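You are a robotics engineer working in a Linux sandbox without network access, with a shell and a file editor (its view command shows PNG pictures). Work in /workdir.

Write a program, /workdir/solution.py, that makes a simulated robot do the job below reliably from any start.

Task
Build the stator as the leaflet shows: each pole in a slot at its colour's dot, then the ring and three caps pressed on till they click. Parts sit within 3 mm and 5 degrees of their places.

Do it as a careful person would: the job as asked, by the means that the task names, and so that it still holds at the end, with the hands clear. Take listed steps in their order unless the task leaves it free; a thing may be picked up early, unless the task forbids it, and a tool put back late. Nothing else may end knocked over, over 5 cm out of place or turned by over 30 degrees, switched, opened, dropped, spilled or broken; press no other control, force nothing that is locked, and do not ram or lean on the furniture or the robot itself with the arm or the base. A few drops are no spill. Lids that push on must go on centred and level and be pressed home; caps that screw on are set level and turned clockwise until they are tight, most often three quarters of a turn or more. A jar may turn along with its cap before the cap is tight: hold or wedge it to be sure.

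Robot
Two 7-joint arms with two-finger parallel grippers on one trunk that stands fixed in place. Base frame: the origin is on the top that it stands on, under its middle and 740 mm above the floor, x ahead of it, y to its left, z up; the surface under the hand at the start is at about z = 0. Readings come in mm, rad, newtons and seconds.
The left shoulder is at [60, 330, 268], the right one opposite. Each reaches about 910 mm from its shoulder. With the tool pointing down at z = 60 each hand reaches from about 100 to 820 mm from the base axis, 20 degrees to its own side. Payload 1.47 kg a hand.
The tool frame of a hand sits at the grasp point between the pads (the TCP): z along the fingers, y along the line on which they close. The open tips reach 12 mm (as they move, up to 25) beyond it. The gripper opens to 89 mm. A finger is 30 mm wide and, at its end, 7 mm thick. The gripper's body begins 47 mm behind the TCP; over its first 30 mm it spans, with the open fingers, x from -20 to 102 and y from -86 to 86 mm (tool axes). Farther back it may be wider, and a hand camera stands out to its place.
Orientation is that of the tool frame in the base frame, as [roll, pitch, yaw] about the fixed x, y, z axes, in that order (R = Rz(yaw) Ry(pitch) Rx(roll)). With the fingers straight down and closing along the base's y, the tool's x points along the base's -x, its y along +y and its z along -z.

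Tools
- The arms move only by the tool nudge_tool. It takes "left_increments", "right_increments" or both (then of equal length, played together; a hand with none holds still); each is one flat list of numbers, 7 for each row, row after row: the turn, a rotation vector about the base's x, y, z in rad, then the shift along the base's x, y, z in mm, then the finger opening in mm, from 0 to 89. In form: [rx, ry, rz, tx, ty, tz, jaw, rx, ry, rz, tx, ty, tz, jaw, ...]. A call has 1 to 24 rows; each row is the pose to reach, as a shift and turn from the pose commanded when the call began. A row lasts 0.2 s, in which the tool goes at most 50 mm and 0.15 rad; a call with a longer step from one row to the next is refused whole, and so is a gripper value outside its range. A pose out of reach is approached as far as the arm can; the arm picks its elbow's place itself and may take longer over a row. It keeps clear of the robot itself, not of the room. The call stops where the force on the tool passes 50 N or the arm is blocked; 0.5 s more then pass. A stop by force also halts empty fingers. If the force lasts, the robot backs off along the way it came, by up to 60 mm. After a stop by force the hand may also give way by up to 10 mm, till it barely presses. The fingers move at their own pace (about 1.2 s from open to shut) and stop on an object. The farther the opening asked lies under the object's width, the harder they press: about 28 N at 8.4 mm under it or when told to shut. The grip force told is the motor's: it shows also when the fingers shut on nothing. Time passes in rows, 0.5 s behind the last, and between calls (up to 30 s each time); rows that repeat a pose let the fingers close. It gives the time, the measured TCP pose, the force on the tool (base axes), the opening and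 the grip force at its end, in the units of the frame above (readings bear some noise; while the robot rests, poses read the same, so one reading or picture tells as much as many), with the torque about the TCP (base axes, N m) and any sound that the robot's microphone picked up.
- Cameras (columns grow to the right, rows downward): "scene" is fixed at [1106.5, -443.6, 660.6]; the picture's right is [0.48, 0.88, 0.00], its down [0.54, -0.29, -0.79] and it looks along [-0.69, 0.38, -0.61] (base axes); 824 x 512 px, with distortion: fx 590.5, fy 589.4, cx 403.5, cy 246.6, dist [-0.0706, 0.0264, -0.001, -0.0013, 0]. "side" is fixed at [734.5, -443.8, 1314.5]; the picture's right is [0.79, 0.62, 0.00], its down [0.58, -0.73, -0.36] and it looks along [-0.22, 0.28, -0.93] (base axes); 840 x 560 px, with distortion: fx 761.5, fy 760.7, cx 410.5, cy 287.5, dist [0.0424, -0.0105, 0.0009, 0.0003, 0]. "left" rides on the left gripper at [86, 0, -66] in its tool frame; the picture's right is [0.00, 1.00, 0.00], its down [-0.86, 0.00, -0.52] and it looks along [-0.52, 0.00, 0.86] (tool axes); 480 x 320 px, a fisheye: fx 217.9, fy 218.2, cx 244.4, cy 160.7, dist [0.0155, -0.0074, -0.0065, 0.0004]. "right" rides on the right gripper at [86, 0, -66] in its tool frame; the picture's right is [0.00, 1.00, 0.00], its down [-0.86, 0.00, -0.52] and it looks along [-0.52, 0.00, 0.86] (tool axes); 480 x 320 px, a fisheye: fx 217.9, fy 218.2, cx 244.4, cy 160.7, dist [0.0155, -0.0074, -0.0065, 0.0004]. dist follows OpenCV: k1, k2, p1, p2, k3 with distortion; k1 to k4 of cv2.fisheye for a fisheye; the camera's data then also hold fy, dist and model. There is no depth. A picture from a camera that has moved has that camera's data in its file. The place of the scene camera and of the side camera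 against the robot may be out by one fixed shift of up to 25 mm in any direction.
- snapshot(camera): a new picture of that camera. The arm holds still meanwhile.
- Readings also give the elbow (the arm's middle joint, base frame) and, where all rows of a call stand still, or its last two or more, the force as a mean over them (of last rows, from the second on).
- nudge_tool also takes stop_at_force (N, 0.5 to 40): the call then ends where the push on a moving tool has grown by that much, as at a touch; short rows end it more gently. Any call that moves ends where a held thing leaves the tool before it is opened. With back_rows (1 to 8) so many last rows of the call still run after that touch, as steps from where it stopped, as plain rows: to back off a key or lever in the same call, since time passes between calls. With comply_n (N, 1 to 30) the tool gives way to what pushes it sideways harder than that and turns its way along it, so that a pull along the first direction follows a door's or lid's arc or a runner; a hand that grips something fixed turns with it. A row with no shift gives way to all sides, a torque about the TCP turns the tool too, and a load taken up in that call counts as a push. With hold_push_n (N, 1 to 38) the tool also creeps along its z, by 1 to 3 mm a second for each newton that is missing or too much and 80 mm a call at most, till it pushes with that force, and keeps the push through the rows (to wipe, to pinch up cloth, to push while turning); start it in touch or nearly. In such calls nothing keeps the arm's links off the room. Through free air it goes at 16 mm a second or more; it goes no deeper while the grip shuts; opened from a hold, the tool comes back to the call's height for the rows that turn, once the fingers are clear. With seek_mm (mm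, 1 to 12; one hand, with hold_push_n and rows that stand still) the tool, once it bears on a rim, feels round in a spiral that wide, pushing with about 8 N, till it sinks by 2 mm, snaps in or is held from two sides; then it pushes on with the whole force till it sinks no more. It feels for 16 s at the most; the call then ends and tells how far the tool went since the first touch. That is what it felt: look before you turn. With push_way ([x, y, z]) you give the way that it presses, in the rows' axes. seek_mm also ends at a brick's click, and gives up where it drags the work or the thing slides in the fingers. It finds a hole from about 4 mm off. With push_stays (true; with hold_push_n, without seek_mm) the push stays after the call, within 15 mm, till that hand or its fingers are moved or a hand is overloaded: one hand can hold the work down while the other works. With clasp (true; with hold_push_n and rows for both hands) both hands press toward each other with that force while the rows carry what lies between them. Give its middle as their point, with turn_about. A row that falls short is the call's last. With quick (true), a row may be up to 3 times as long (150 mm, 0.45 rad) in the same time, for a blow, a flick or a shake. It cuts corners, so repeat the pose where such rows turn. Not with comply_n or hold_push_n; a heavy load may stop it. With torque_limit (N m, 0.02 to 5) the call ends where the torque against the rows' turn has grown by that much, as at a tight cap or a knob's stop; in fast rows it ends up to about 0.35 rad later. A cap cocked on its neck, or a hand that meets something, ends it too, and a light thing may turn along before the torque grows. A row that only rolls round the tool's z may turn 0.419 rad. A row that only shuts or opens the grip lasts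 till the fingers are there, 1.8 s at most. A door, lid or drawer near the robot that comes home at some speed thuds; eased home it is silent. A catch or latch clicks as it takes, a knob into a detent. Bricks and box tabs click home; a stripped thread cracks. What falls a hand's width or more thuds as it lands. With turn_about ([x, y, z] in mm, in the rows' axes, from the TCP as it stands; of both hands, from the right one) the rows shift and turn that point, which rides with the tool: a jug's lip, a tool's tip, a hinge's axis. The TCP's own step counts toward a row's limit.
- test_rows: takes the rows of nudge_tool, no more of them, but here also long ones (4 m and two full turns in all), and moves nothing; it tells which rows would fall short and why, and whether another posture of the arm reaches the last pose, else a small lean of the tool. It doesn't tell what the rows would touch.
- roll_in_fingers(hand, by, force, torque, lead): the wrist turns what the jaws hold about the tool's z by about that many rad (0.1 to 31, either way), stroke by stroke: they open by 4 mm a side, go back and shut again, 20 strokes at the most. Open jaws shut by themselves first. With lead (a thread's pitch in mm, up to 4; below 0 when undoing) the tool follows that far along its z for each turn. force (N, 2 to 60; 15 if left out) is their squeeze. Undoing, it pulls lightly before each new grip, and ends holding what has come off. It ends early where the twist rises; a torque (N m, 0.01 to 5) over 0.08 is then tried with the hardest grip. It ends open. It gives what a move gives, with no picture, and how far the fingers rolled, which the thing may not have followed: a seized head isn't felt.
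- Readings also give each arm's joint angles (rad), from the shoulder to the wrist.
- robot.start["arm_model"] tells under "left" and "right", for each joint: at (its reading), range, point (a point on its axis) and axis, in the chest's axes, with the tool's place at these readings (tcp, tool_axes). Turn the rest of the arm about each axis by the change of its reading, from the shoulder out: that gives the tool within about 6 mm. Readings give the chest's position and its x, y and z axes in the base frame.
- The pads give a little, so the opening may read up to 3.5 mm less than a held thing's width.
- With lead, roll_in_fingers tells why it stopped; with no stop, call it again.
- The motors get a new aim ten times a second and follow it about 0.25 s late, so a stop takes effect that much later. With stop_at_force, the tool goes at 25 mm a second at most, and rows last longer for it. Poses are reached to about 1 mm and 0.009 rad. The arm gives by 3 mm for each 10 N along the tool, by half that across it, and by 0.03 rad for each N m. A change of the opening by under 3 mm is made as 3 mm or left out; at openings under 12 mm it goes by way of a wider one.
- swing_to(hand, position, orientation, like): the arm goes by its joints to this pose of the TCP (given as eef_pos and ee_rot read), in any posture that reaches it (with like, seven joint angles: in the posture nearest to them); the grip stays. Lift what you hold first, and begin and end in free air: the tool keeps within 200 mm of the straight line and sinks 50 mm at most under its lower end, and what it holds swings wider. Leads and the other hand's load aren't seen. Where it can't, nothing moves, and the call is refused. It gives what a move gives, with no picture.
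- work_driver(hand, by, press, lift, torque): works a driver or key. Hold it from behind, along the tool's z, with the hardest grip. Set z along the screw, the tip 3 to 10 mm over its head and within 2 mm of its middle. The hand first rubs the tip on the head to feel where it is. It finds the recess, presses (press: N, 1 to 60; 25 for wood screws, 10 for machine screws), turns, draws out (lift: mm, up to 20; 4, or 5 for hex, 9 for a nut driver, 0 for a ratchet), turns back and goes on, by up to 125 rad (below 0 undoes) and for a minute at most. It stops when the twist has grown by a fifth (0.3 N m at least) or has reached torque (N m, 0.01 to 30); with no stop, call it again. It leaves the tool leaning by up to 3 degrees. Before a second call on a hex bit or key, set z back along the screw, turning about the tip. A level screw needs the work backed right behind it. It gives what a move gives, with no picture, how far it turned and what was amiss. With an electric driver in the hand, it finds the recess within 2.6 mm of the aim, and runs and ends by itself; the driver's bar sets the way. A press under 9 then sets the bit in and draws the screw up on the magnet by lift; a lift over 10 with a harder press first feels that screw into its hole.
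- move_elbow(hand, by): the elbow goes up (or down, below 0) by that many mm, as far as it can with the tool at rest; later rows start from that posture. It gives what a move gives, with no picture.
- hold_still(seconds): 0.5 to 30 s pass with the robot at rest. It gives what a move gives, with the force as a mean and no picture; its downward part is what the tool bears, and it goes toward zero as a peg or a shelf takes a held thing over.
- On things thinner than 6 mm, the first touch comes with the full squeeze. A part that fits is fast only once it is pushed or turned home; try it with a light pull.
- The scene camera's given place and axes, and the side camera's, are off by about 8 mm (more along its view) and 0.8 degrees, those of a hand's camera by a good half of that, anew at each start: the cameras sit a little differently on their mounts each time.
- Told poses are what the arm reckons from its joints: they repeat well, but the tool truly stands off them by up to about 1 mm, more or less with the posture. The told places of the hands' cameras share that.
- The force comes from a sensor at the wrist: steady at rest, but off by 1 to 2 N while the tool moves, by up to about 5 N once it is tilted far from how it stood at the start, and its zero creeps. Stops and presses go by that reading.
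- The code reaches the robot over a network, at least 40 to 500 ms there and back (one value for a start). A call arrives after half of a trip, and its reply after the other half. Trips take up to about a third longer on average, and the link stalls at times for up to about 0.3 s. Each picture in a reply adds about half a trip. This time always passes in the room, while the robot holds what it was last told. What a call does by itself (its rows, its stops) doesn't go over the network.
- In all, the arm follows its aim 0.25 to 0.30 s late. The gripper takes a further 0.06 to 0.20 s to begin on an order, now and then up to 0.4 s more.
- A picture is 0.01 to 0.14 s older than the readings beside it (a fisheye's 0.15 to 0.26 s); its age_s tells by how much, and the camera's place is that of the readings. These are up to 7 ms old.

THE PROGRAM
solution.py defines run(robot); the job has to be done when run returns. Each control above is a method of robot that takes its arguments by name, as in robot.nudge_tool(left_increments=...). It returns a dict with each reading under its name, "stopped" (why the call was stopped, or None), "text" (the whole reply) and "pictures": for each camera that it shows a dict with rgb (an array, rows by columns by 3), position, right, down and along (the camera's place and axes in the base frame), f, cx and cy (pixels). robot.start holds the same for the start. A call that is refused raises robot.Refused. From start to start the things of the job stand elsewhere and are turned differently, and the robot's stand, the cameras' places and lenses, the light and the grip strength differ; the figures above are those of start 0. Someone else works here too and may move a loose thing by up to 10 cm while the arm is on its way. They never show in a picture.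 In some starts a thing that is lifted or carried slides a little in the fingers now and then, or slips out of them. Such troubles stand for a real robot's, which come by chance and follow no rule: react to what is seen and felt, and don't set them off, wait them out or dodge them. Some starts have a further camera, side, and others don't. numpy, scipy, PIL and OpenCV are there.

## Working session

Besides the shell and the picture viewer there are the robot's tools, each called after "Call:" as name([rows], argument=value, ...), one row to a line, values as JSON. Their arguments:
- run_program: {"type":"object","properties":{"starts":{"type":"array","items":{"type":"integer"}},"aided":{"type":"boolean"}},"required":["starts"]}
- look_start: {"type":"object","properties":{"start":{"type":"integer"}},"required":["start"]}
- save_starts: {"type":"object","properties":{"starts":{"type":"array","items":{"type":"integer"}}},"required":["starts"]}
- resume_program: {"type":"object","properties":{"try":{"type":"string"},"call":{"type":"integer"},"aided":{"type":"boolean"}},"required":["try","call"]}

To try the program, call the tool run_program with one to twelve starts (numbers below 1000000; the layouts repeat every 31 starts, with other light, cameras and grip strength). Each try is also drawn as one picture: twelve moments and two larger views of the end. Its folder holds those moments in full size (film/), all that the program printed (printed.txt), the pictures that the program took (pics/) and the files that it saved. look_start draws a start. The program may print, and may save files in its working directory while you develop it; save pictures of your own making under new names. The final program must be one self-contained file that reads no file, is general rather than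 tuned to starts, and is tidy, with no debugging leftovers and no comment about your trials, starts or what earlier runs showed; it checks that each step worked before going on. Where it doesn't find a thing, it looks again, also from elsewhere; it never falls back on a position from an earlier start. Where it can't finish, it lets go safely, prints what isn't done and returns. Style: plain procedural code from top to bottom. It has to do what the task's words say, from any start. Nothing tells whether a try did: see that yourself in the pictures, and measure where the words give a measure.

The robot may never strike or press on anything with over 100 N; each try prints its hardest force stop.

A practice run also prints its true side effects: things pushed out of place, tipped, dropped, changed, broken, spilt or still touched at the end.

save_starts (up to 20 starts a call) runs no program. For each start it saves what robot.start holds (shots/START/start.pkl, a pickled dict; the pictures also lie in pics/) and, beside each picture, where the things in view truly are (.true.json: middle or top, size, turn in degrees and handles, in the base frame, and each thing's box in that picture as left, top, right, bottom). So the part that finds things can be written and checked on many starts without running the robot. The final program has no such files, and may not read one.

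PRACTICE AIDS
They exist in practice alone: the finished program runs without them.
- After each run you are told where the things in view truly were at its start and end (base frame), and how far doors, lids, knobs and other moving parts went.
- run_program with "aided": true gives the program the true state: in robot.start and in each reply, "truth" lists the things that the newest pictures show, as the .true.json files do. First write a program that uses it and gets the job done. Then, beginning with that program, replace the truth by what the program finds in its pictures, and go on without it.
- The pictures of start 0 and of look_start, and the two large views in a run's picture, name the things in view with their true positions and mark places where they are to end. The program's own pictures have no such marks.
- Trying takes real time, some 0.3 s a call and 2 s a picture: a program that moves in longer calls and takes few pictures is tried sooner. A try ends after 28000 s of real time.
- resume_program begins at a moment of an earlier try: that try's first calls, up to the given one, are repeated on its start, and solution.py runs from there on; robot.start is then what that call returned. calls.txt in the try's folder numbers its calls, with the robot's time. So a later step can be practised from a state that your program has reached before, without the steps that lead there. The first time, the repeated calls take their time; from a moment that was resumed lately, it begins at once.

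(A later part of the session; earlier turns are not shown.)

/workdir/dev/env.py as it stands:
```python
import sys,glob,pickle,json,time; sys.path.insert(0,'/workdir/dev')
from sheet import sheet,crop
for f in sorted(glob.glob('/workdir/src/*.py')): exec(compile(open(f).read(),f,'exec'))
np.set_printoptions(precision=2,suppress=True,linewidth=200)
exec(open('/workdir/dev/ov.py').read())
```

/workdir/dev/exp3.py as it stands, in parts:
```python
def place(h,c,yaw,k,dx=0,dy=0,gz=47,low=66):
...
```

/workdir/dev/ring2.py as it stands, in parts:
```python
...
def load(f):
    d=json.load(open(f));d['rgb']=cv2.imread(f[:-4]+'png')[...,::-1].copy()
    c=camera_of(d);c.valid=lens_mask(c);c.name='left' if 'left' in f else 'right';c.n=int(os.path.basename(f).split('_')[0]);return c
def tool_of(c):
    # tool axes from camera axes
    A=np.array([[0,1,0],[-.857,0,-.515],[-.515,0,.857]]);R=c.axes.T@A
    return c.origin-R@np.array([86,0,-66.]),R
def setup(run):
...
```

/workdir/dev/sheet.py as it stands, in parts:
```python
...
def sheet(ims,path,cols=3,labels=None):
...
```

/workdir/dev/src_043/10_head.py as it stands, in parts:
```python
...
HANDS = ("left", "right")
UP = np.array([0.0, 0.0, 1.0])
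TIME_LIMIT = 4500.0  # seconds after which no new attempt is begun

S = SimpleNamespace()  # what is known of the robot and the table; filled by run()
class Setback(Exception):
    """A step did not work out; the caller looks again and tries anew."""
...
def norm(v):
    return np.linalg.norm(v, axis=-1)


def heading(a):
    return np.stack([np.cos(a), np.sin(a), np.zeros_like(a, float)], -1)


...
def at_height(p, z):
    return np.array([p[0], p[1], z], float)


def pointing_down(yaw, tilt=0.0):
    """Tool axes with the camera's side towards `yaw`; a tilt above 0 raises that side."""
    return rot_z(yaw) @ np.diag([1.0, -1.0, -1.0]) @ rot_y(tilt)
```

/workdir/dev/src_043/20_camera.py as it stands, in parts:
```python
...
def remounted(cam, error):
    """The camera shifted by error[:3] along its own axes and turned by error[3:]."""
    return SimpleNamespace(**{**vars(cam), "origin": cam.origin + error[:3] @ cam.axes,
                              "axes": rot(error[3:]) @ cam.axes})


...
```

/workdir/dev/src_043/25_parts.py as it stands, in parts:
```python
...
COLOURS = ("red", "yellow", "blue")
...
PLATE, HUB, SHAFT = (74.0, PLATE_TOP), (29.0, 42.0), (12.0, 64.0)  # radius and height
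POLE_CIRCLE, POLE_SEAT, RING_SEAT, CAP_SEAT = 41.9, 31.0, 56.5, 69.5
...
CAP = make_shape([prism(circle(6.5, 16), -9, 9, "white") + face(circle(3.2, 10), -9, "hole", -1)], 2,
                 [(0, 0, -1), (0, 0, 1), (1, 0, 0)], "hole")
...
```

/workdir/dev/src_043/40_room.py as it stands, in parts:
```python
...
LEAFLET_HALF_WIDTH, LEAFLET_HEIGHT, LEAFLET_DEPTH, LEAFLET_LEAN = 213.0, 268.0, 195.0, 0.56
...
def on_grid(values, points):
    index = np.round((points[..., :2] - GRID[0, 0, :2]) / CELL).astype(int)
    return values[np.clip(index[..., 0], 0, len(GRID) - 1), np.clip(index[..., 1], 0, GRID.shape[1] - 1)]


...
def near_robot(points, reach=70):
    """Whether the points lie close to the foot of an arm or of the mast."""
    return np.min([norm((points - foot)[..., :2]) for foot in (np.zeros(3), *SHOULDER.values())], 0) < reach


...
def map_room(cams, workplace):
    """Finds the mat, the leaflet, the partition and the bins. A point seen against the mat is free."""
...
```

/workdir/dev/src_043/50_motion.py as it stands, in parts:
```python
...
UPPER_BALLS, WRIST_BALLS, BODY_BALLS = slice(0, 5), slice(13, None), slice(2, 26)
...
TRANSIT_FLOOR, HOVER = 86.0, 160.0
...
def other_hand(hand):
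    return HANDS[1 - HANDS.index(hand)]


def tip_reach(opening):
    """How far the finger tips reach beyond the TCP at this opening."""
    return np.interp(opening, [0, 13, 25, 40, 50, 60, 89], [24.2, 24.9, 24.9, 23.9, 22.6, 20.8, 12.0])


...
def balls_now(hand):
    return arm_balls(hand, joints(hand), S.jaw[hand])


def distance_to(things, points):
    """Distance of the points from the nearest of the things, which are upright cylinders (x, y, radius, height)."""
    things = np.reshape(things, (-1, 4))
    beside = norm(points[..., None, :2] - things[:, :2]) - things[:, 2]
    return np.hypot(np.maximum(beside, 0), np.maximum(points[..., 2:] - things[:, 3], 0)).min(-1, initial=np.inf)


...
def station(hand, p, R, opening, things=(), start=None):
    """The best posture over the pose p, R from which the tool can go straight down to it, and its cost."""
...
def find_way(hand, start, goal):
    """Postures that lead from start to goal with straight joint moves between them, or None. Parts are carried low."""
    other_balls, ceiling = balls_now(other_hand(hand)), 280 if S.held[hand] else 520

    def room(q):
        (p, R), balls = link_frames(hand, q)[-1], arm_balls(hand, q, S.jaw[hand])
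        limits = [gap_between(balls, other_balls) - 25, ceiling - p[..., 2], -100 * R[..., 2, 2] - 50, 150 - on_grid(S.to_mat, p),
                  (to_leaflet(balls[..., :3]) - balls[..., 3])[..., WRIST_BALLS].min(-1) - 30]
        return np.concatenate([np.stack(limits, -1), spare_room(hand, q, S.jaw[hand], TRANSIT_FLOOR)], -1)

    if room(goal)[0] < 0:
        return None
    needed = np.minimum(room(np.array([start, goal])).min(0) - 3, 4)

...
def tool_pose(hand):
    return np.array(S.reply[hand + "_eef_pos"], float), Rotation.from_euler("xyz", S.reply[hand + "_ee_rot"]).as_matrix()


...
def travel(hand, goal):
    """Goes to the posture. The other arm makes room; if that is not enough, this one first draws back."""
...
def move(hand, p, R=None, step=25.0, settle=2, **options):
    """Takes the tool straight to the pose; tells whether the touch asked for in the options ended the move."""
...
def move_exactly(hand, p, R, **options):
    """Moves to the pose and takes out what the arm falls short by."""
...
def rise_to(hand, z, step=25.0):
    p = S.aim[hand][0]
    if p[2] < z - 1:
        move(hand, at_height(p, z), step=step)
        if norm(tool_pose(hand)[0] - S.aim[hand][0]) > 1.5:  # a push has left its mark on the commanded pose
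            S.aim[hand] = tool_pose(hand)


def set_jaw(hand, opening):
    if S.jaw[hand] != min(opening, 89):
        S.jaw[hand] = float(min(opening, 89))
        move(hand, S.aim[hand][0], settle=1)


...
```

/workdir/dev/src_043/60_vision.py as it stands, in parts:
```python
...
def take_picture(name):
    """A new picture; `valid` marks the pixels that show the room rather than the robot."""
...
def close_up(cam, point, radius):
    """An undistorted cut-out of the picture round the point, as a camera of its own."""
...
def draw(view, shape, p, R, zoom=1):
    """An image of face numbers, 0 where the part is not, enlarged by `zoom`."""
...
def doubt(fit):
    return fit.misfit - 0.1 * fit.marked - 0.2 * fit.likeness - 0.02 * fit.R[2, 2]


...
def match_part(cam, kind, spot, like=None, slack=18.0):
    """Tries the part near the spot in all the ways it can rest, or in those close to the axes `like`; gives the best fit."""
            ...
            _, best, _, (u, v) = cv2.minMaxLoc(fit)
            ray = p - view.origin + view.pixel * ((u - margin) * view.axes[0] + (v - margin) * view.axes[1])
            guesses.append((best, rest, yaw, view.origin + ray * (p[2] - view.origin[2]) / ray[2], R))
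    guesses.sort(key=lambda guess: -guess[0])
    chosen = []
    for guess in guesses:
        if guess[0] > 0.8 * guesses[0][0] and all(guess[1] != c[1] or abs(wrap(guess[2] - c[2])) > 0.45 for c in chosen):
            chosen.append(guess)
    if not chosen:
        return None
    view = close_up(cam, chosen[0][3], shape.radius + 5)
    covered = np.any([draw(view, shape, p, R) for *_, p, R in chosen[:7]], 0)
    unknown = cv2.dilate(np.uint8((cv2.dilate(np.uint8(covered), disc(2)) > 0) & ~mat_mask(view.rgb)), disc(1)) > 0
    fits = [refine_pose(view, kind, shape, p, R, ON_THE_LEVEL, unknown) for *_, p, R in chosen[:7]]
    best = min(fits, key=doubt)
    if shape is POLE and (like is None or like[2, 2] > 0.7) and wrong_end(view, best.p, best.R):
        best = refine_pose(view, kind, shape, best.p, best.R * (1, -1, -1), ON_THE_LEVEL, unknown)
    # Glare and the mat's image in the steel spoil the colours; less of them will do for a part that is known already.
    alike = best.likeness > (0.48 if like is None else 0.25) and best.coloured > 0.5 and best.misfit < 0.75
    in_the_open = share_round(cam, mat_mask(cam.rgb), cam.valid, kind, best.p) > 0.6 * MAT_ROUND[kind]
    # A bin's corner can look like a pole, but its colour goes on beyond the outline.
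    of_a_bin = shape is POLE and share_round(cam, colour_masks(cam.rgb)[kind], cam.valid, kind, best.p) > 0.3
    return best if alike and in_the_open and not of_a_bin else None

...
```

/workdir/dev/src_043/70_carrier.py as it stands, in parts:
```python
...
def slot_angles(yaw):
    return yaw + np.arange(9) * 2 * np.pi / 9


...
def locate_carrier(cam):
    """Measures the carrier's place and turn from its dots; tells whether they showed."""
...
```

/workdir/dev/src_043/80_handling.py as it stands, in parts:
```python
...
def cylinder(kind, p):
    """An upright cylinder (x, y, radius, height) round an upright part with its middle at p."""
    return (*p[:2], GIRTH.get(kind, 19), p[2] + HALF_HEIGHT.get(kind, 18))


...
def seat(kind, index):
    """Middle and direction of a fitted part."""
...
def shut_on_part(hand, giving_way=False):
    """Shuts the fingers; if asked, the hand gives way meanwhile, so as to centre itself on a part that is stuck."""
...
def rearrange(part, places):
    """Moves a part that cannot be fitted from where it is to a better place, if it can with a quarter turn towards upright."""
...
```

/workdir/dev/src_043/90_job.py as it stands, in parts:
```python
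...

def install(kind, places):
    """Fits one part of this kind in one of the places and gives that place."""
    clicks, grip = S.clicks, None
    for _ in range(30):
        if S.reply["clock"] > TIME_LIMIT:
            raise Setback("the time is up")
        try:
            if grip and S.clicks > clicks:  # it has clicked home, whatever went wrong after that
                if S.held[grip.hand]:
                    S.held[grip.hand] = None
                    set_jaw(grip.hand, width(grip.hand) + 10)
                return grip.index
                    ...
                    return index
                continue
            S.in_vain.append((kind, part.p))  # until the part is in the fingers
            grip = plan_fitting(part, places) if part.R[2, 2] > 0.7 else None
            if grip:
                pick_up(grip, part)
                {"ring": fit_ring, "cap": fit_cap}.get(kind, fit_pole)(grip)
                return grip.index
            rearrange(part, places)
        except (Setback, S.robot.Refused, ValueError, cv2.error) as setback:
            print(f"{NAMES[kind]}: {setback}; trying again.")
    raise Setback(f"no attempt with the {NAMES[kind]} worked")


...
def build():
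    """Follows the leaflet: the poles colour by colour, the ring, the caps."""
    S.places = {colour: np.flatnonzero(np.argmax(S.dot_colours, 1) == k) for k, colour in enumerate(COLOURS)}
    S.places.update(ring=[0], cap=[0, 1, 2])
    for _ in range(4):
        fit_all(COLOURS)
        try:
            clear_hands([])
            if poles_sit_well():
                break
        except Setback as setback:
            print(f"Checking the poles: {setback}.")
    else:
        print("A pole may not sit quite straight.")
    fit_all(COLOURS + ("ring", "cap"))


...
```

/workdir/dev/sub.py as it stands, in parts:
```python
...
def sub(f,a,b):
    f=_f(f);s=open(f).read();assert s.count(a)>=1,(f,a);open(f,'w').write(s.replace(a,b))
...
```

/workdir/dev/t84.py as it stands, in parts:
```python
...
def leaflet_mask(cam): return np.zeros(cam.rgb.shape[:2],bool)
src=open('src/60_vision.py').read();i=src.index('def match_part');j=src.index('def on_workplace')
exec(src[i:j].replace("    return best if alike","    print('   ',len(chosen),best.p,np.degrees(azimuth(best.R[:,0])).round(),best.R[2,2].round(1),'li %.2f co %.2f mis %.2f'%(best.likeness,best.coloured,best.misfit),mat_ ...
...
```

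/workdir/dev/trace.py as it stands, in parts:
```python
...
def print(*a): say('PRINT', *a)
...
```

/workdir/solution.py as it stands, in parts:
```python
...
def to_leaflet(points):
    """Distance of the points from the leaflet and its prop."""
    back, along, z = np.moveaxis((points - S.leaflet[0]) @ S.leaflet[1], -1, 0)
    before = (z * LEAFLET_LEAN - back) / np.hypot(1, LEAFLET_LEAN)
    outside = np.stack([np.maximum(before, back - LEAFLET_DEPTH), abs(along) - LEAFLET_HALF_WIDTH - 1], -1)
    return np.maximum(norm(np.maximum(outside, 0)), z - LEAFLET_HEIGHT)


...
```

```bash
cd /workdir; cat > dev/t90.py <<'E'
exec(open('dev/ring2.py').read().split("if __name__")[0])
run=sys.argv[1];spot=np.array([float(x) for x in sys.argv[2].split(',')])
import time
js=sorted(glob.glob(f'runs/{run}/pics/*_left.json')+glob.glob(f'runs/{run}/pics/*_right.json'),key=lambda f:int(os.path.basename(f).split('_')[0]))
_g=glob.glob
glob.glob=lambda pat:[f for f in _g(pat) if int(os.path.basename(f).split('_')[0])<140]
setup(run);glob.glob=_g
S.leaflet=(np.array([3000.,3000,0]),np.eye(3))
log=[]
_r=refine_pose
def refine_pose(*a,**k):
    f=_r(*a,**k);log.append(f);return f
ims=[];lab=[]
for f in js:
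    d=json.load(open(f))
    if norm((np.array(d['position'])-spot)[:2])>130 or d['position'][2]>330: continue
    c=load(f);c=remounted(c,S.mount[c.name]);p,R=tool_of(c)
    for like in (None,np.eye(3)):
        log.clear();m=match_part(c,'cap',spot,like)
        print(os.path.basename(f),np.round(c.origin),'like' if like is not None else '    ','None' if m is None else (m.p.round(1).tolist(),round(m.R[2,2],2)),'|',[(round(x.R[2,2]),round(x.misfit,2),round(x.likeness,2),round(x.coloured,2),round(x.marked,1),round(doubt(x),3)) for x in sorted(log,key=doubt)[:4]])
    v=close_up(c,spot,16);ims.append(cv2.resize(np.uint8(v.rgb.clip(0,255)),(200,200)));lab.append(os.path.basename(f)[:-5])
    if len(ims)>=14:break
sheet(ims,'view/a.png',7,lab)
E
timeout 120 python dev/t90.py 043_start1046 874,29,9; cp view/a.png view/b.png; timeout 100 python dev/t90.py 043_start1054 828,-49,9
```

```text
611_right.json [807.  19. 263.]      ([874.7, 29.1, 6.5], np.float64(0.0)) | [(0, np.float64(0.74), np.float64(1.22), np.float64(1.26), np.float32(1.0), np.float64(0.399)), (0, np.float64(0.8), np.float64(1.22), np.float64(1.26), np.float32(1.0), np.float64(0.456)), (0, np.float64(0.76), np.float64(1.26), np.float64(1.26), 0.0, np.float64(0.503)), (0, np.float64(0.87), np.float64(1.22), np.float64(1.24), np.float32(1.0), np.float64(0.522))]
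611_right.json [807.  19. 263.] like ([873.8, 29.2, 9.0], np.float64(1.0)) | [(1, np.float64(0.36), np.float64(1.5), np.float64(1.5), 0.0, np.float64(0.044))]
624_left.json [813.  55. 270.]      ([874.2, 27.5, 9.0], np.float64(1.0)) | [(1, np.float64(0.33), np.float64(1.5), np.float64(1.5), 0.0, np.float64(0.009)), (0, np.float64(0.7), np.float64(1.16), np.float64(1.2), np.float32(1.0), np.float64(0.371)), (0, np.float64(0.73), np.float64(1.1), np.float64(1.12), np.float32(1.0), np.float64(0.41)), (0, np.float64(0.77), np.float64(1.14), np.float64(1.18), np.float32(1.0), np.float64(0.442))]
624_left.json [813.  55. 270.] like ([874.3, 27.5, 9.0], np.float64(1.0)) | [(1, np.float64(0.33), np.float64(1.5), np.float64(1.5), 0.0, np.float64(0.008))]
629_left.json [850.  26. 272.]      None | [(0, np.float64(0.84), np.float64(1.04), np.float64(1.05), np.float32(1.0), np.float64(0.528)), (0, np.float64(0.84), np.float64(1.05), np.float64(1.05), np.float32(1.0), np.float64(0.528)), (0, np.float64(0.84), np.float64(1.02), np.float64(1.04), np.float32(1.0), np.float64(0.533)), (0, np.float64(0.84), np.float64(1.04), np.float64(1.04), 0.0, np.float64(0.629))]
629_left.json [850.  26. 272.] like ([874.4, 28.4, 9.0], np.float64(1.0)) | [(1, np.float64(0.27), np.float64(1.5), np.float64(1.5), 0.0, np.float64(-0.051))]
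631_left.json [848.  25. 184.]      ([874.3, 28.2, 9.0], np.float64(1.0)) | [(1, np.float64(0.21), np.float64(1.5), np.float64(1.5), 0.0, np.float64(-0.11)), (0, np.float64(0.78), np.float64(1.0), np.float64(1.02), np.float32(1.0), np.float64(0.476)), (0, np.float64(0.84), np.float64(0.98), np.float64(0.99), np.float32(1.0), np.float64(0.542)), (0, np.float64(0.78), np.float64(0.99), np.float64(0.99), 0.0, np.float64(0.577))]
631_left.json [848.  25. 184.] like ([874.3, 28.2, 9.0], np.float64(1.0)) | [(1, np.float64(0.21), np.float64(1.5), np.float64(1.5), 0.0, np.float64(-0.112))]
643_right.json [812.   5. 263.]      ([874.0, 29.3, 6.5], np.float64(0.0)) | [(0, np.float64(0.61), np.float64(1.25), np.float64(1.28), np.float32(1.0), np.float64(0.263)), (0, np.float64(0.64), np.float64(1.24), np.float64(1.28), np.float32(1.0), np.float64(0.288)), (0, np.float64(0.65), np.float64(1.22), np.float64(1.26), np.float32(1.0), np.float64(0.31)), (0, np.float64(0.63), np.float64(1.25), np.float64(1.25), 0.0, np.float64(0.378))]
643_right.json [812.   5. 263.] like ([874.1, 29.6, 9.0], np.float64(1.0)) | [(1, np.float64(0.38), np.float64(1.5), np.float64(1.5), 0.0, np.float64(0.061))]
655_left.json [848.  30. 272.]      None | [(0, np.float64(0.84), np.float64(1.06), np.float64(1.07), np.float32(1.0), np.float64(0.527)), (0, np.float64(0.85), np.float64(1.05), np.float64(1.06), np.float32(1.0), np.float64(0.538)), (0, np.float64(0.86), np.float64(1.05), np.float64(1.06), np.float32(1.0), np.float64(0.551)), (0, np.float64(0.84), np.float64(1.05), np.float64(1.05), 0.0, np.float64(0.629))]
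655_left.json [848.  30. 272.] like ([874.4, 28.3, 9.0], np.float64(1.0)) | [(1, np.float64(0.29), np.float64(1.5), np.float64(1.5), 0.0, np.float64(-0.032))]
668_right.json [815.  18. 263.]      ([873.8, 28.9, 6.5], np.float64(0.0)) | [(0, np.float64(0.69), np.float64(1.23), np.float64(1.26), np.float32(1.0), np.float64(0.345)), (0, np.float64(0.69), np.float64(1.22), np.float64(1.26), np.float32(1.0), np.float64(0.347)), (0, np.float64(0.69), np.float64(1.23), np.float64(1.23), 0.0, np.float64(0.443)), (0, np.float64(0.71), np.float64(1.21), np.float64(1.21), 0.0, np.float64(0.469))]
668_right.json [815.  18. 263.] like ([874.1, 29.1, 9.0], np.float64(1.0)) | [(1, np.float64(0.41), np.float64(1.5), np.float64(1.5), 0.0, np.float64(0.091))]
839_right.json [799.  30. 263.]      ([874.6, 29.1, 6.5], np.float64(0.0)) | [(0, np.float64(0.61), np.float64(1.22), np.float64(1.26), np.float32(1.0), np.float64(0.261)), (0, np.float64(0.62), np.float64(1.22), np.float64(1.26), np.float32(1.0), np.float64(0.279)), (0, np.float64(0.69), np.float64(1.22), np.float64(1.26), np.float32(1.0), np.float64(0.349)), (0, np.float64(0.62), np.float64(1.27), np.float64(1.27), 0.0, np.float64(0.366))]
839_right.json [799.  30. 263.] like ([874.1, 28.9, 9.0], np.float64(1.0)) | [(1, np.float64(0.4), np.float64(1.5), np.float64(1.5), 0.0, np.float64(0.084))]
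853_left.json [848.  29. 272.]      None | [(0, np.float64(0.81), np.float64(1.04), np.float64(1.06), np.float32(1.0), np.float64(0.504)), (0, np.float64(0.83), np.float64(1.04), np.float64(1.05), np.float32(1.0), np.float64(0.518)), (0, np.float64(0.84), np.float64(1.03), np.float64(1.04), np.float32(1.0), np.float64(0.528)), (0, np.float64(0.84), np.float64(1.02), np.float64(1.03), np.float32(1.0), np.float64(0.537))]
853_left.json [848.  29. 272.] like ([874.3, 28.0, 9.0], np.float64(1.0)) | [(1, np.float64(0.25), np.float64(1.5), np.float64(1.5), 0.0, np.float64(-0.068))]
894_right.json [826. -16. 263.]      ([874.2, 29.3, 6.5], np.float64(0.0)) | [(0, np.float64(0.7), np.float64(1.25), np.float64(1.29), np.float32(1.0), np.float64(0.347)), (0, np.float64(0.72), np.float64(1.25), np.float64(1.28), np.float32(1.0), np.float64(0.368)), (0, np.float64(0.76), np.float64(1.21), np.float64(1.25), np.float32(1.0), np.float64(0.423)), (0, np.float64(0.71), np.float64(1.28), np.float64(1.28), 0.0, np.float64(0.451))]
894_right.json [826. -16. 263.] like ([873.7, 29.0, 9.0], np.float64(1.0)) | [(1, np.float64(0.33), np.float64(1.5), np.float64(1.5), 0.0, np.float64(0.006))]
904_left.json [851.  42. 272.]      None | [(0, np.float64(0.8), np.float64(1.06), np.float64(1.08), np.float32(1.0), np.float64(0.492)), (0, np.float64(0.83), np.float64(1.04), np.float64(1.06), np.float32(1.0), np.float64(0.516)), (0, np.float64(0.86), np.float64(1.03), np.float64(1.04), np.float32(1.0), np.float64(0.553)), (0, np.float64(0.81), np.float64(1.05), np.float64(1.05), 0.0, np.float64(0.6))]
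904_left.json [851.  42. 272.] like ([874.3, 27.7, 9.0], np.float64(1.0)) | [(1, np.float64(0.23), np.float64(1.5), np.float64(1.5), 0.0, np.float64(-0.085))]
560_right.json [780. -96. 268.]      ([827.0, -46.9, 6.5], np.float64(0.0)) | [(0, np.float64(0.7), np.float64(1.25), np.float64(1.28), np.float32(1.0), np.float64(0.352)), (0, np.float64(0.71), np.float64(1.24), np.float64(1.27), np.float32(1.0), np.float64(0.359)), (0, np.float64(0.71), np.float64(1.24), np.float64(1.24), 0.0, np.float64(0.464)), (0, np.float64(0.72), np.float64(1.25), np.float64(1.25), 0.0, np.float64(0.471))]
560_right.json [780. -96. 268.] like ([826.9, -46.8, 9.0], np.float64(1.0)) | [(1, np.float64(0.38), np.float64(1.5), np.float64(1.5), 0.0, np.float64(0.059))]
564_right.json [825. -49. 270.]      None | [(0, np.float64(0.79), np.float64(1.06), np.float64(1.06), 0.0, np.float64(0.58)), (0, np.float64(0.79), np.float64(1.05), np.float64(1.05), 0.0, np.float64(0.582)), (0, np.float64(0.79), np.float64(1.06), np.float64(1.06), 0.0, np.float64(0.583)), (0, np.float64(0.8), np.float64(1.05), np.float64(1.05), 0.0, np.float64(0.587))]
564_right.json [825. -49. 270.] like ([826.8, -47.3, 9.0], np.float64(1.0)) | [(1, np.float64(0.26), np.float64(1.5), np.float64(1.5), 0.0, np.float64(-0.065))]
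570_right.json [774. -78. 267.]      ([826.8, -46.6, 6.5], np.float64(0.0)) | [(0, np.float64(0.68), np.float64(1.2), np.float64(1.24), np.float32(1.0), np.float64(0.336)), (0, np.float64(0.7), np.float64(1.19), np.float64(1.22), np.float32(1.0), np.float64(0.359)), (0, np.float64(0.69), np.float64(1.2), np.float64(1.2), 0.0, np.float64(0.452)), (0, np.float64(0.71), np.float64(1.19), np.float64(1.19), 0.0, np.float64(0.467))]
570_right.json [774. -78. 267.] like ([826.6, -47.3, 9.0], np.float64(1.0)) | [(1, np.float64(0.31), np.float64(1.5), np.float64(1.5), 0.0, np.float64(-0.007))]
574_right.json [855. -33. 265.]      None | [(0, np.float64(0.77), np.float64(1.1), np.float64(1.11), np.float32(1.0), np.float64(0.454)), (0, np.float64(0.78), np.float64(1.06), np.float64(1.06), np.float32(1.0), np.float64(0.471)), (0, np.float64(0.79), np.float64(1.06), np.float64(1.07), np.float32(1.0), np.float64(0.478)), (0, np.float64(0.77), np.float64(1.1), np.float64(1.1), 0.0, np.float64(0.553))]
574_right.json [855. -33. 265.] like ([827.0, -47.5, 9.0], np.float64(1.0)) | [(1, np.float64(0.24), np.float64(1.5), np.float64(1.5), 0.0, np.float64(-0.081))]
582_right.json [758. -45. 268.]      ([827.1, -47.0, 6.5], np.float64(0.0)) | [(0, np.float64(0.65), np.float64(1.21), np.float64(1.25), np.float32(1.0), np.float64(0.308)), (0, np.float64(0.66), np.float64(1.2), np.float64(1.23), np.float32(1.0), np.float64(0.323)), (0, np.float64(0.66), np.float64(1.21), np.float64(1.21), 0.0, np.float64(0.418)), (0, np.float64(0.67), np.float64(1.19), np.float64(1.19), 0.0, np.float64(0.431))]
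582_right.json [758. -45. 268.] like ([827.4, -47.0, 9.0], np.float64(1.0)) | [(1, np.float64(0.37), np.float64(1.5), np.float64(1.5), 0.0, np.float64(0.049))]
587_right.json [859. -45. 265.]      None | [(0, np.float64(0.78), np.float64(1.06), np.float64(1.08), np.float32(1.0), np.float64(0.472)), (0, np.float64(0.79), np.float64(1.07), np.float64(1.08), np.float32(1.0), np.float64(0.473)), (0, np.float64(0.79), np.float64(1.06), np.float64(1.07), np.float32(1.0), np.float64(0.478)), (0, np.float64(0.79), np.float64(1.06), np.float64(1.07), np.float32(1.0), np.float64(0.482))]
587_right.json [859. -45. 265.] like ([826.9, -47.5, 9.0], np.float64(1.0)) | [(1, np.float64(0.27), np.float64(1.5), np.float64(1.5), 0.0, np.float64(-0.055))]
732_left.json [763. -26. 262.]      ([828.6, -49.0, 9.0], np.float64(1.0)) | [(1, np.float64(0.24), np.float64(1.5), np.float64(1.5), 0.0, np.float64(-0.079)), (0, np.float64(0.64), np.float64(1.16), np.float64(1.19), np.float32(1.0), np.float64(0.304)), (0, np.float64(0.66), np.float64(1.12), np.float64(1.15), np.float32(1.0), np.float64(0.334)), (0, np.float64(0.71), np.float64(1.14), np.float64(1.17), np.float32(1.0), np.float64(0.384))]
732_left.json [763. -26. 262.] like ([828.6, -49.1, 9.0], np.float64(1.0)) | [(1, np.float64(0.23), np.float64(1.5), np.float64(1.5), 0.0, np.float64(-0.093))]
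740_right.json [827. -52. 270.]      None | [(0, np.float64(0.81), np.float64(1.11), np.float64(1.11), 0.0, np.float64(0.591)), (0, np.float64(0.81), np.float64(1.11), np.float64(1.11), 0.0, np.float64(0.593)), (0, np.float64(0.82), np.float64(1.11), np.float64(1.11), 0.0, np.float64(0.596)), (0, np.float64(0.82), np.float64(1.1), np.float64(1.1), 0.0, np.float64(0.597))]
740_right.json [827. -52. 270.] like ([827.0, -47.6, 9.0], np.float64(1.0)) | [(1, np.float64(0.29), np.float64(1.5), np.float64(1.5), 0.0, np.float64(-0.032))]
742_right.json [825. -49. 185.]      None | [(0, np.float64(0.82), np.float64(1.0), np.float64(1.0), 0.0, np.float64(0.617)), (0, np.float64(0.81), np.float64(0.98), np.float64(0.98), 0.0, np.float64(0.618)), (0, np.float64(0.81), np.float64(0.95), np.float64(0.95), 0.0, np.float64(0.622)), (0, np.float64(0.81), np.float64(0.93), np.float64(0.93), 0.0, np.float64(0.628))]
742_right.json [825. -49. 185.] like ([826.9, -47.9, 9.0], np.float64(1.0)) | [(1, np.float64(0.16), np.float64(1.5), np.float64(1.5), 0.0, np.float64(-0.158))]
```

View /workdir/view/b.png

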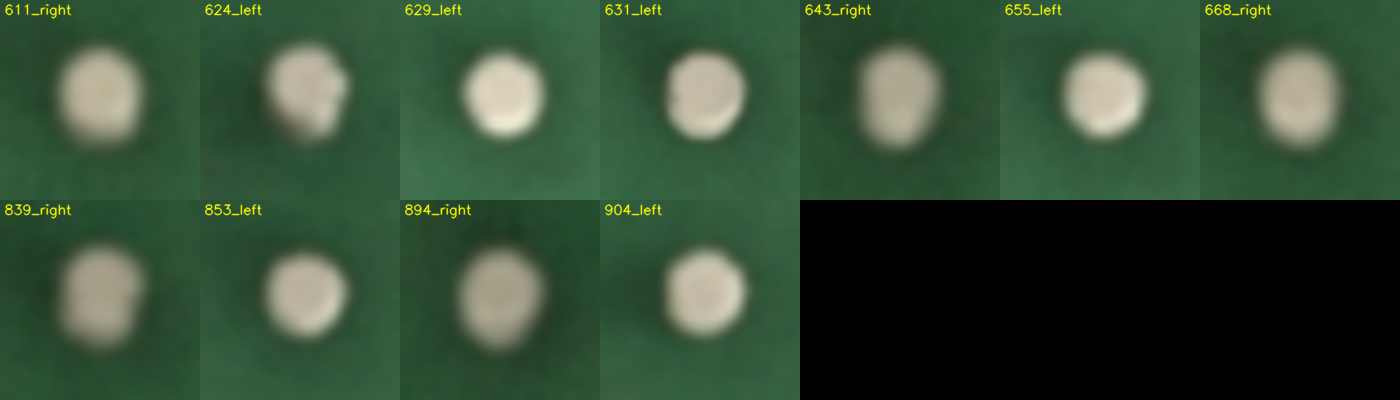

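```bash
cd /workdir; cat > dev/e44.py <<'E'
exec(open('dev/sub.py').read())
sub('src/60_vision.py','''    if not chosen:
        return None
    view = close_up(cam, chosen[0][3], shape.radius + 5)
    covered = np.any([draw(view, shape, p, R) for *_, p, R in chosen[:7]], 0)
''','''    if not chosen:
        return None
    chosen = chosen[:7]
    if shape is CAP:  # seen from above, a standing cap is smaller than a lying one and so scores less
        chosen += [guess for guess in guesses if guess[1] < 2 and all(guess[1] != c[1] for c in chosen)]
    view = close_up(cam, chosen[0][3], shape.radius + 5)
    covered = np.any([draw(view, shape, p, R) for *_, p, R in chosen], 0)
''')
sub('src/60_vision.py','unknown) for *_, p, R in chosen[:7]]','unknown) for *_, p, R in chosen]')
sub('src/50_motion.py','''    other_balls, ceiling = balls_now(other_hand(hand)), 280 if S.held[hand] else 520
''','''    other_balls, ceiling = balls_now(other_hand(hand)), 280 if S.held[hand] else 520
    # A part that slipped into an open side of the leaflet's prop would be out of reach.
    open_sides = S.leaflet[0] + np.array([(LEAFLET_DEPTH / 2, side * LEAFLET_HALF_WIDTH, 0) for side in (-1, 1)]) @ S.leaflet[1].T
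''')
sub('src/50_motion.py','''[..., WRIST_BALLS].min(-1) - 30]
''','''[..., WRIST_BALLS].min(-1) - 30,
                  norm((p[..., None, :] - open_sides)[..., :2]).min(-1) - 0.8 * (500 - ceiling)]
''')
sub('src/90_job.py','''def install(kind, places):
    """Fits one part of this kind in one of the places and gives that place."""
    clicks, grip = S.clicks, None
''','''def slots_cost(shift):
    """Cost of the slot that the hands would reach least well if the carrier stood shifted by this much."""
    taken = [index for _, index in S.fitted]
    return max((min(station(hand, S.centre + shift + POLE_CIRCLE * heading(angle) + (POLE_SEAT + 37.5) * UP,
                            pointing_down(angle + side * np.pi / 2), 44)[1] for hand in S.calibrated for side in (-1, 1))
                for index, angle in enumerate(slot_angles(S.yaw)) if index not in taken), default=0.0)


def slide_carrier():
    """Takes the carrier by its shaft and slides it a little, if its slots are easier to reach there; tells whether it did."""
    others = [cylinder(spot.kind, spot.p) for spot in S.loose if spot.distance < 400 and norm((spot.p - S.centre)[:2]) > PLATE[0]]
    shifts = [shift for shift in 42 * heading(np.radians(np.arange(0, 360, 30))) if on_grid(S.mat_depth, S.centre + 3 * shift) > 0
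              and distance_to(others, S.centre + shift) > PLATE[0] + 3 and not near_robot(S.centre + shift, 150)]
    costs = [slots_cost(shift) for shift in shifts]
    if not shifts or min(costs) >= slots_cost(0) - 3:
        return False
    shift, level = shifts[np.argmin(costs)], (SHAFT[1] - 12 + tip_reach(20)) * UP
    grips = []
    for hand in S.calibrated:
        for turn in np.radians([0, 30, -30, 180, 150, -150]):  # the pads stay off the key
            R = pointing_down(seat("ring", 0)[1] + turn)
            q, cost = station(hand, S.centre + level, R, 44)
            grips.append((cost + (station(hand, S.centre + shift + level, R, 44, start=q)[1] if np.isfinite(cost) else 0), hand, q, R))
    cost, hand, q, R = min(grips, key=lambda grip: grip[0])
    if not np.isfinite(cost):
        raise Setback("no hand reaches the carrier's shaft")
    set_jaw(hand, 60)
    travel(hand, q)
    locate_carrier(take_picture(hand))
    S.jaw[hand] = 44.0
    move_exactly(hand, S.centre + level + 25 * UP, R, stop_at_force=6)
    if move(hand, S.aim[hand][0] - 25 * UP, step=4, stop_at_force=4):
        raise Setback("the fingers met something beside the shaft")
    shut_on_part(hand)
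    start = tool_pose(hand)[0]
    move(hand, S.aim[hand][0] + shift, step=2, stop_at_force=20)
    set_jaw(hand, 60)
    S.centre = at_height(S.centre + tool_pose(hand)[0] - start, 0)
    rise_to(hand, HOVER)
    locate_carrier(take_picture(hand))
    return True


def install(kind, places):
    """Fits one part of this kind in one of the places and gives that place."""
    clicks, grip, detours = S.clicks, None, 0
''')
sub('src/90_job.py','''            rearrange(part, places)
''','''            detours += kind in COLOURS and part.R[2, 2] > 0.7
            if detours == 3:  # moving the pole about has not helped
                detours = 0
                if slide_carrier():
                    S.in_vain.pop()
                    continue
            rearrange(part, places)
''')
sub('src/10_head.py','TIME_LIMIT = 4500.0','TIME_LIMIT = 3200.0')
E
python dev/e44.py && dev/build.sh && cat dev/env.py | head -30
cat > dev/t91.py <<'E'
exec(open('dev/ring2.py').read().split("if __name__")[0])
import time,pickle
run='043_start1056'
_g=glob.glob
glob.glob=lambda pat:[f for f in _g(pat) if int(os.path.basename(f).split('_')[0])<140]
cams=setup(run);glob.glob=_g
print('centre',S.centre,S.yaw,S.key)
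wide=[c for c in cams if c.n>0][:8]
S.held=dict.fromkeys(HANDS);S.jaw=dict.fromkeys(HANDS,89.);S.failed={h:[] for h in HANDS};S.blocked=[];S.fitted=[];S.loose=[]
map_room(wide,S.centre)
S.reply={'left_joint angles':[1.054,-0.339,-0.363,2.0,-0.119,1.459,-2.419],'right_joint angles':[1.082,-0.667,-0.438,2.224,-0.267,1.539,-2.402]}
t=time.time();print('home',slots_cost(0),time.time()-t)
S.centre=np.array([203.,342,0]);S.yaw=np.arctan2(22,36)
print('moved',slots_cost(0))
for shift in 42*heading(np.radians(np.arange(0,360,30))):
    ok=on_grid(S.mat_depth,S.centre+3*shift)>0 and not near_robot(S.centre+shift,150)
    print(shift.round(),ok,on_grid(S.mat_depth,S.centre+3*shift),slots_cost(shift) if not near_robot(S.centre+shift,150) else None)
E
timeout 200 python dev/t91.py; timeout 100 python dev/t90.py 043_start1046 874,29,9 | cut -c1-110 | grep -v like; for r in runs/04[13]_start*; do tail -1 $r/calls.txt | awk '{printf "%d ",$2}'; done
```

```text
2035 lines
import sys,glob,pickle,json,time; sys.path.insert(0,'/workdir/dev')
from sheet import sheet,crop
for f in sorted(glob.glob('/workdir/src/*.py')): exec(compile(open(f).read(),f,'exec'))
np.set_printoptions(precision=2,suppress=True,linewidth=200)
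exec(open('/workdir/dev/ov.py').read())
centre [264.74 300.47   0.  ] -0.13273887957874067 4
home 9.858629480200534 0.501657247543335
moved inf
[42.  0.  0.] True 7.0 21.114860323742928
[36. 21.  0.] True 43.937996 22.487155370610576
[21. 36.  0.] True 80.0 inf
[ 0. 42.  0.] True 109.84498 inf
[-21.  36.   0.] False 79.90699 None
[-36.  21.   0.] False 20.984499 None
[-42.   0.   0.] False 0.0 None
[-36. -21.   0.] False 0.0 None
[-21. -36.   0.] False 62.999992 None
[ -0. -42.   0.] False 39.9535 None
[ 21. -36.   0.] False 0.0 inf
[ 36. -21.   0.] False 0.0 22.71484052753147
611_right.json [807.  19. 263.]      ([873.8, 29.1, 9.0], np.float64(1.0)) | [(1, np.float64(0.42), np.float64
624_left.json [813.  55. 270.]      ([874.2, 27.5, 9.0], np.float64(1.0)) | [(1, np.float64(0.33), np.float64(
629_left.json [850.  26. 272.]      ([874.4, 28.4, 9.0], np.float64(1.0)) | [(1, np.float64(0.29), np.float64(
631_left.json [848.  25. 184.]      ([874.3, 28.2, 9.0], np.float64(1.0)) | [(1, np.float64(0.21), np.float64(
643_right.json [812.   5. 263.]      ([874.1, 29.5, 9.0], np.float64(1.0)) | [(1, np.float64(0.43), np.float64
655_left.json [848.  30. 272.]      ([874.4, 28.3, 9.0], np.float64(1.0)) | [(1, np.float64(0.31), np.float64(
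668_right.json [815.  18. 263.]      ([874.0, 29.1, 9.0], np.float64(1.0)) | [(1, np.float64(0.44), np.float64
839_right.json [799.  30. 263.]      ([874.1, 28.9, 9.0], np.float64(1.0)) | [(1, np.float64(0.42), np.float64
853_left.json [848.  29. 272.]      ([874.3, 28.0, 9.0], np.float64(1.0)) | [(1, np.float64(0.27), np.float64(
894_right.json [826. -16. 263.]      ([873.7, 28.9, 9.0], np.float64(1.0)) | [(1, np.float64(0.38), np.float64
904_left.json [851.  42. 272.]      ([874.3, 27.7, 9.0], np.float64(1.0)) | [(1, np.float64(0.24), np.float64(
1392 1101 1008 1058 1132 1338 1638 960 1636 1054 1879 1001 4816 3449 1093 1107 1583 1368 1064 1232 1202 1175 1101 2150 
```

```bash
cd /workdir; cat > dev/e45.py <<'E'
exec(open('dev/sub.py').read())
sub('src/90_job.py','''    """Takes the carrier by its shaft and slides it a little, if its slots are easier to reach there; tells whether it did."""
''','''    """Slides the carrier by its shaft, a little or back to its first place, if its slots are easier to reach there."""
''')
sub('src/90_job.py','''    shifts = [shift for shift in 42 * heading(np.radians(np.arange(0, 360, 30))) if on_grid(S.mat_depth, S.centre + 3 * shift) > 0
              and distance_to(others, S.centre + shift) > PLATE[0] + 3 and not near_robot(S.centre + shift, 150)]
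''','''    shifts = [shift for shift in (S.first_place - S.centre, *42 * heading(np.radians(np.arange(0, 360, 30))))
              if distance_to(others, np.linspace(S.centre, S.centre + shift, 4)[1:]).min() > PLATE[0] + 3
              and not near_robot(S.centre + shift, 150) and to_leaflet(S.centre + shift) > PLATE[0] + 30]
''')
sub('src/90_job.py','''    S.places.update(ring=[0], cap=[0, 1, 2])
''','''    S.places.update(ring=[0], cap=[0, 1, 2])
    S.first_place = S.centre
''')
sub('src/90_job.py','''    move(hand, S.aim[hand][0] + shift, step=2, stop_at_force=20)''','''    move(hand, S.aim[hand][0] + shift, step=3, stop_at_force=20)''')
E
python dev/e45.py && dev/build.sh && python -m pyflakes solution.py; cp -r src dev/src_044; cp solution.py dev/solution_044.py
```

```text
2037 lines
python3.13: No module named pyflakes
```

Call:
run_program(starts=[1056,1046])

```text
start 1056: the program ran to its end; ended at 1098 s after 712 calls; force stops 0; side effects: none; picture: runs/044_start1056/film.png
truly, at the start (base frame, mm): stator carrier middle [265.0, 301.0, 32.0], turned -118.0 degrees; red stator pole middle [217.0, 457.0, 19.0], turned -159.0 degrees; yellow stator pole middle [422.0, 93.0, 19.0], turned -164.0 degrees; blue stator pole middle [194.0, 524.0, 19.0], turned 42.0 degrees; red stator pole middle [411.0, 246.0, 19.0], turned 26.0 degrees; yellow stator pole middle [495.0, 279.0, 19.0], turned 177.0 degrees; blue stator pole middle [271.0, 102.0, 19.0], turned 104.0 degrees; red stator pole middle [305.0, 599.0, 19.0], turned -115.0 degrees; yellow stator pole middle [473.0, 337.0, 19.0], turned -167.0 degrees; blue stator pole middle [476.0, 212.0, 19.0], turned -97.0 degrees; connection ring middle [420.0, 450.0, 14.0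], turned -116.0 degrees; masking cap middle [373.0, 131.0, 9.0], turned -78.0 degrees; masking cap middle [328.0, -51.0, 9.0], turned -161.0 degrees; masking cap middle [413.0, 29.0, 9.0], turned 27.0 degrees; stator leaflet middle [646.0, 348.0, 133.0], turned -86.0 degrees
truly, at the end (base frame, mm): stator carrier middle [264.0, 299.0, 32.0], turned -116.0 degrees; red stator pole middle [298.0, 323.0, 31.0], turned 34.0 degrees; yellow stator pole middle [223.0, 289.0, 31.0], turned -166.0 degrees; blue stator pole middle [246.0, 337.0, 31.0], turned 114.0 degrees; red stator pole middle [267.0, 258.0, 31.0], turned -85.0 degrees; yellow stator pole middle [275.0, 339.0, 31.0], turned 74.0 degrees; blue stator pole middle [305.0, 295.0, 31.0], turned -6.0 degrees; red stator pole middle [225.0, 317.0, 31.0], turned 154.0 degrees; yellow stator pole middle [292.0, 269.0, 31.0], turned -46.0 degrees; blue stator pole middle [239.0, 266.0, 31.0], turned -127.0 degrees; connection ring middle [264.0, 299.0, 57.0], turned -115.0 degrees; masking cap middle [281.0, 291.0, 70.0], turned 164.0 degrees; masking cap middle [248.0, 288.0, 70.0], turned -88.0 degrees; masking cap middle [262.0, 318.0, 70.0], turned 81.0 degrees; stator leaflet middle [646.0, 348.0, 133.0], turned -86.0 degrees
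No look from that side: there is no free way for the right arm.
The stator is built.

start 1046: the program ran to its end; ended at 1031 s after 635 calls; force stops 0; side effects: none; picture: runs/044_start1046/film.png
truly, at the start (base frame, mm): stator carrier middle [500.0, -80.0, 32.0], turned 0.0 degrees; red stator pole middle [312.0, -186.0, 19.0], turned 68.0 degrees; yellow stator pole middle [745.0, -131.0, 19.0], turned -112.0 degrees; blue stator pole middle [320.0, -113.0, 19.0], turned -69.0 degrees; red stator pole middle [636.0, -85.0, 19.0], turned -111.0 degrees; yellow stator pole middle [378.0, 54.0, 19.0], turned 100.0 degrees; blue stator pole middle [625.0, -222.0, 19.0], turned -31.0 degrees; red stator pole middle [175.0, -91.0, 19.0], turned 67.0 degrees; yellow stator pole middle [474.0, 38.0, 19.0], turned -8.0 degrees; blue stator pole middle [648.0, -6.0, 19.0], turned -102.0 degrees; connection ring middle [209.0, 27.0, 14.0], turned 131.0 degrees; masking cap middle [643.0, -167.0, 9.0], turned 107.0 degrees; masking cap middle [874.0, 29.0, 9.0], turned -10.0 degrees; masking cap middle [639.0, 42.0, 9.0], turned -133.0 degrees; stator leaflet middle [611.0, 209.0, 133.0], turned 6.0 degrees
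truly, at the end (base frame, mm): stator carrier middle [501.0, -80.0, 32.0], turned 0.0 degrees; red stator pole middle [465.0, -59.0, 31.0], turned 150.0 degrees; yellow stator pole middle [528.0, -111.0, 31.0], turned -50.0 degrees; blue stator pole middle [475.0, -112.0, 31.0], turned -130.0 degrees; red stator pole middle [502.0, -121.0, 31.0], turned -90.0 degrees; yellow stator pole middle [460.0, -87.0, 31.0], turned -170.0 degrees; blue stator pole middle [487.0, -41.0, 31.0], turned 111.0 degrees; red stator pole middle [537.0, -59.0, 31.0], turned 30.0 degrees; yellow stator pole middle [516.0, -41.0, 31.0], turned 69.0 degrees; blue stator pole middle [542.0, -86.0, 31.0], turned -9.0 degrees; connection ring middle [501.0, -80.0, 57.0], turned 0.0 degrees; masking cap middle [485.0, -89.0, 70.0], turned 43.0 degrees; masking cap middle [501.0, -61.0, 70.0], turned -49.0 degrees; masking cap middle [518.0, -89.0, 70.0], turned -38.0 degrees; stator leaflet middle [611.0, 209.0, 133.0], turned 6.0 degrees
blue pole: the part is not as it was seen; trying again.
No look from that side: the left arm cannot swing there (it found no way there; nothing moved).
cap: the left arm falls short of the pose; trying again.
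The stator is built.
```

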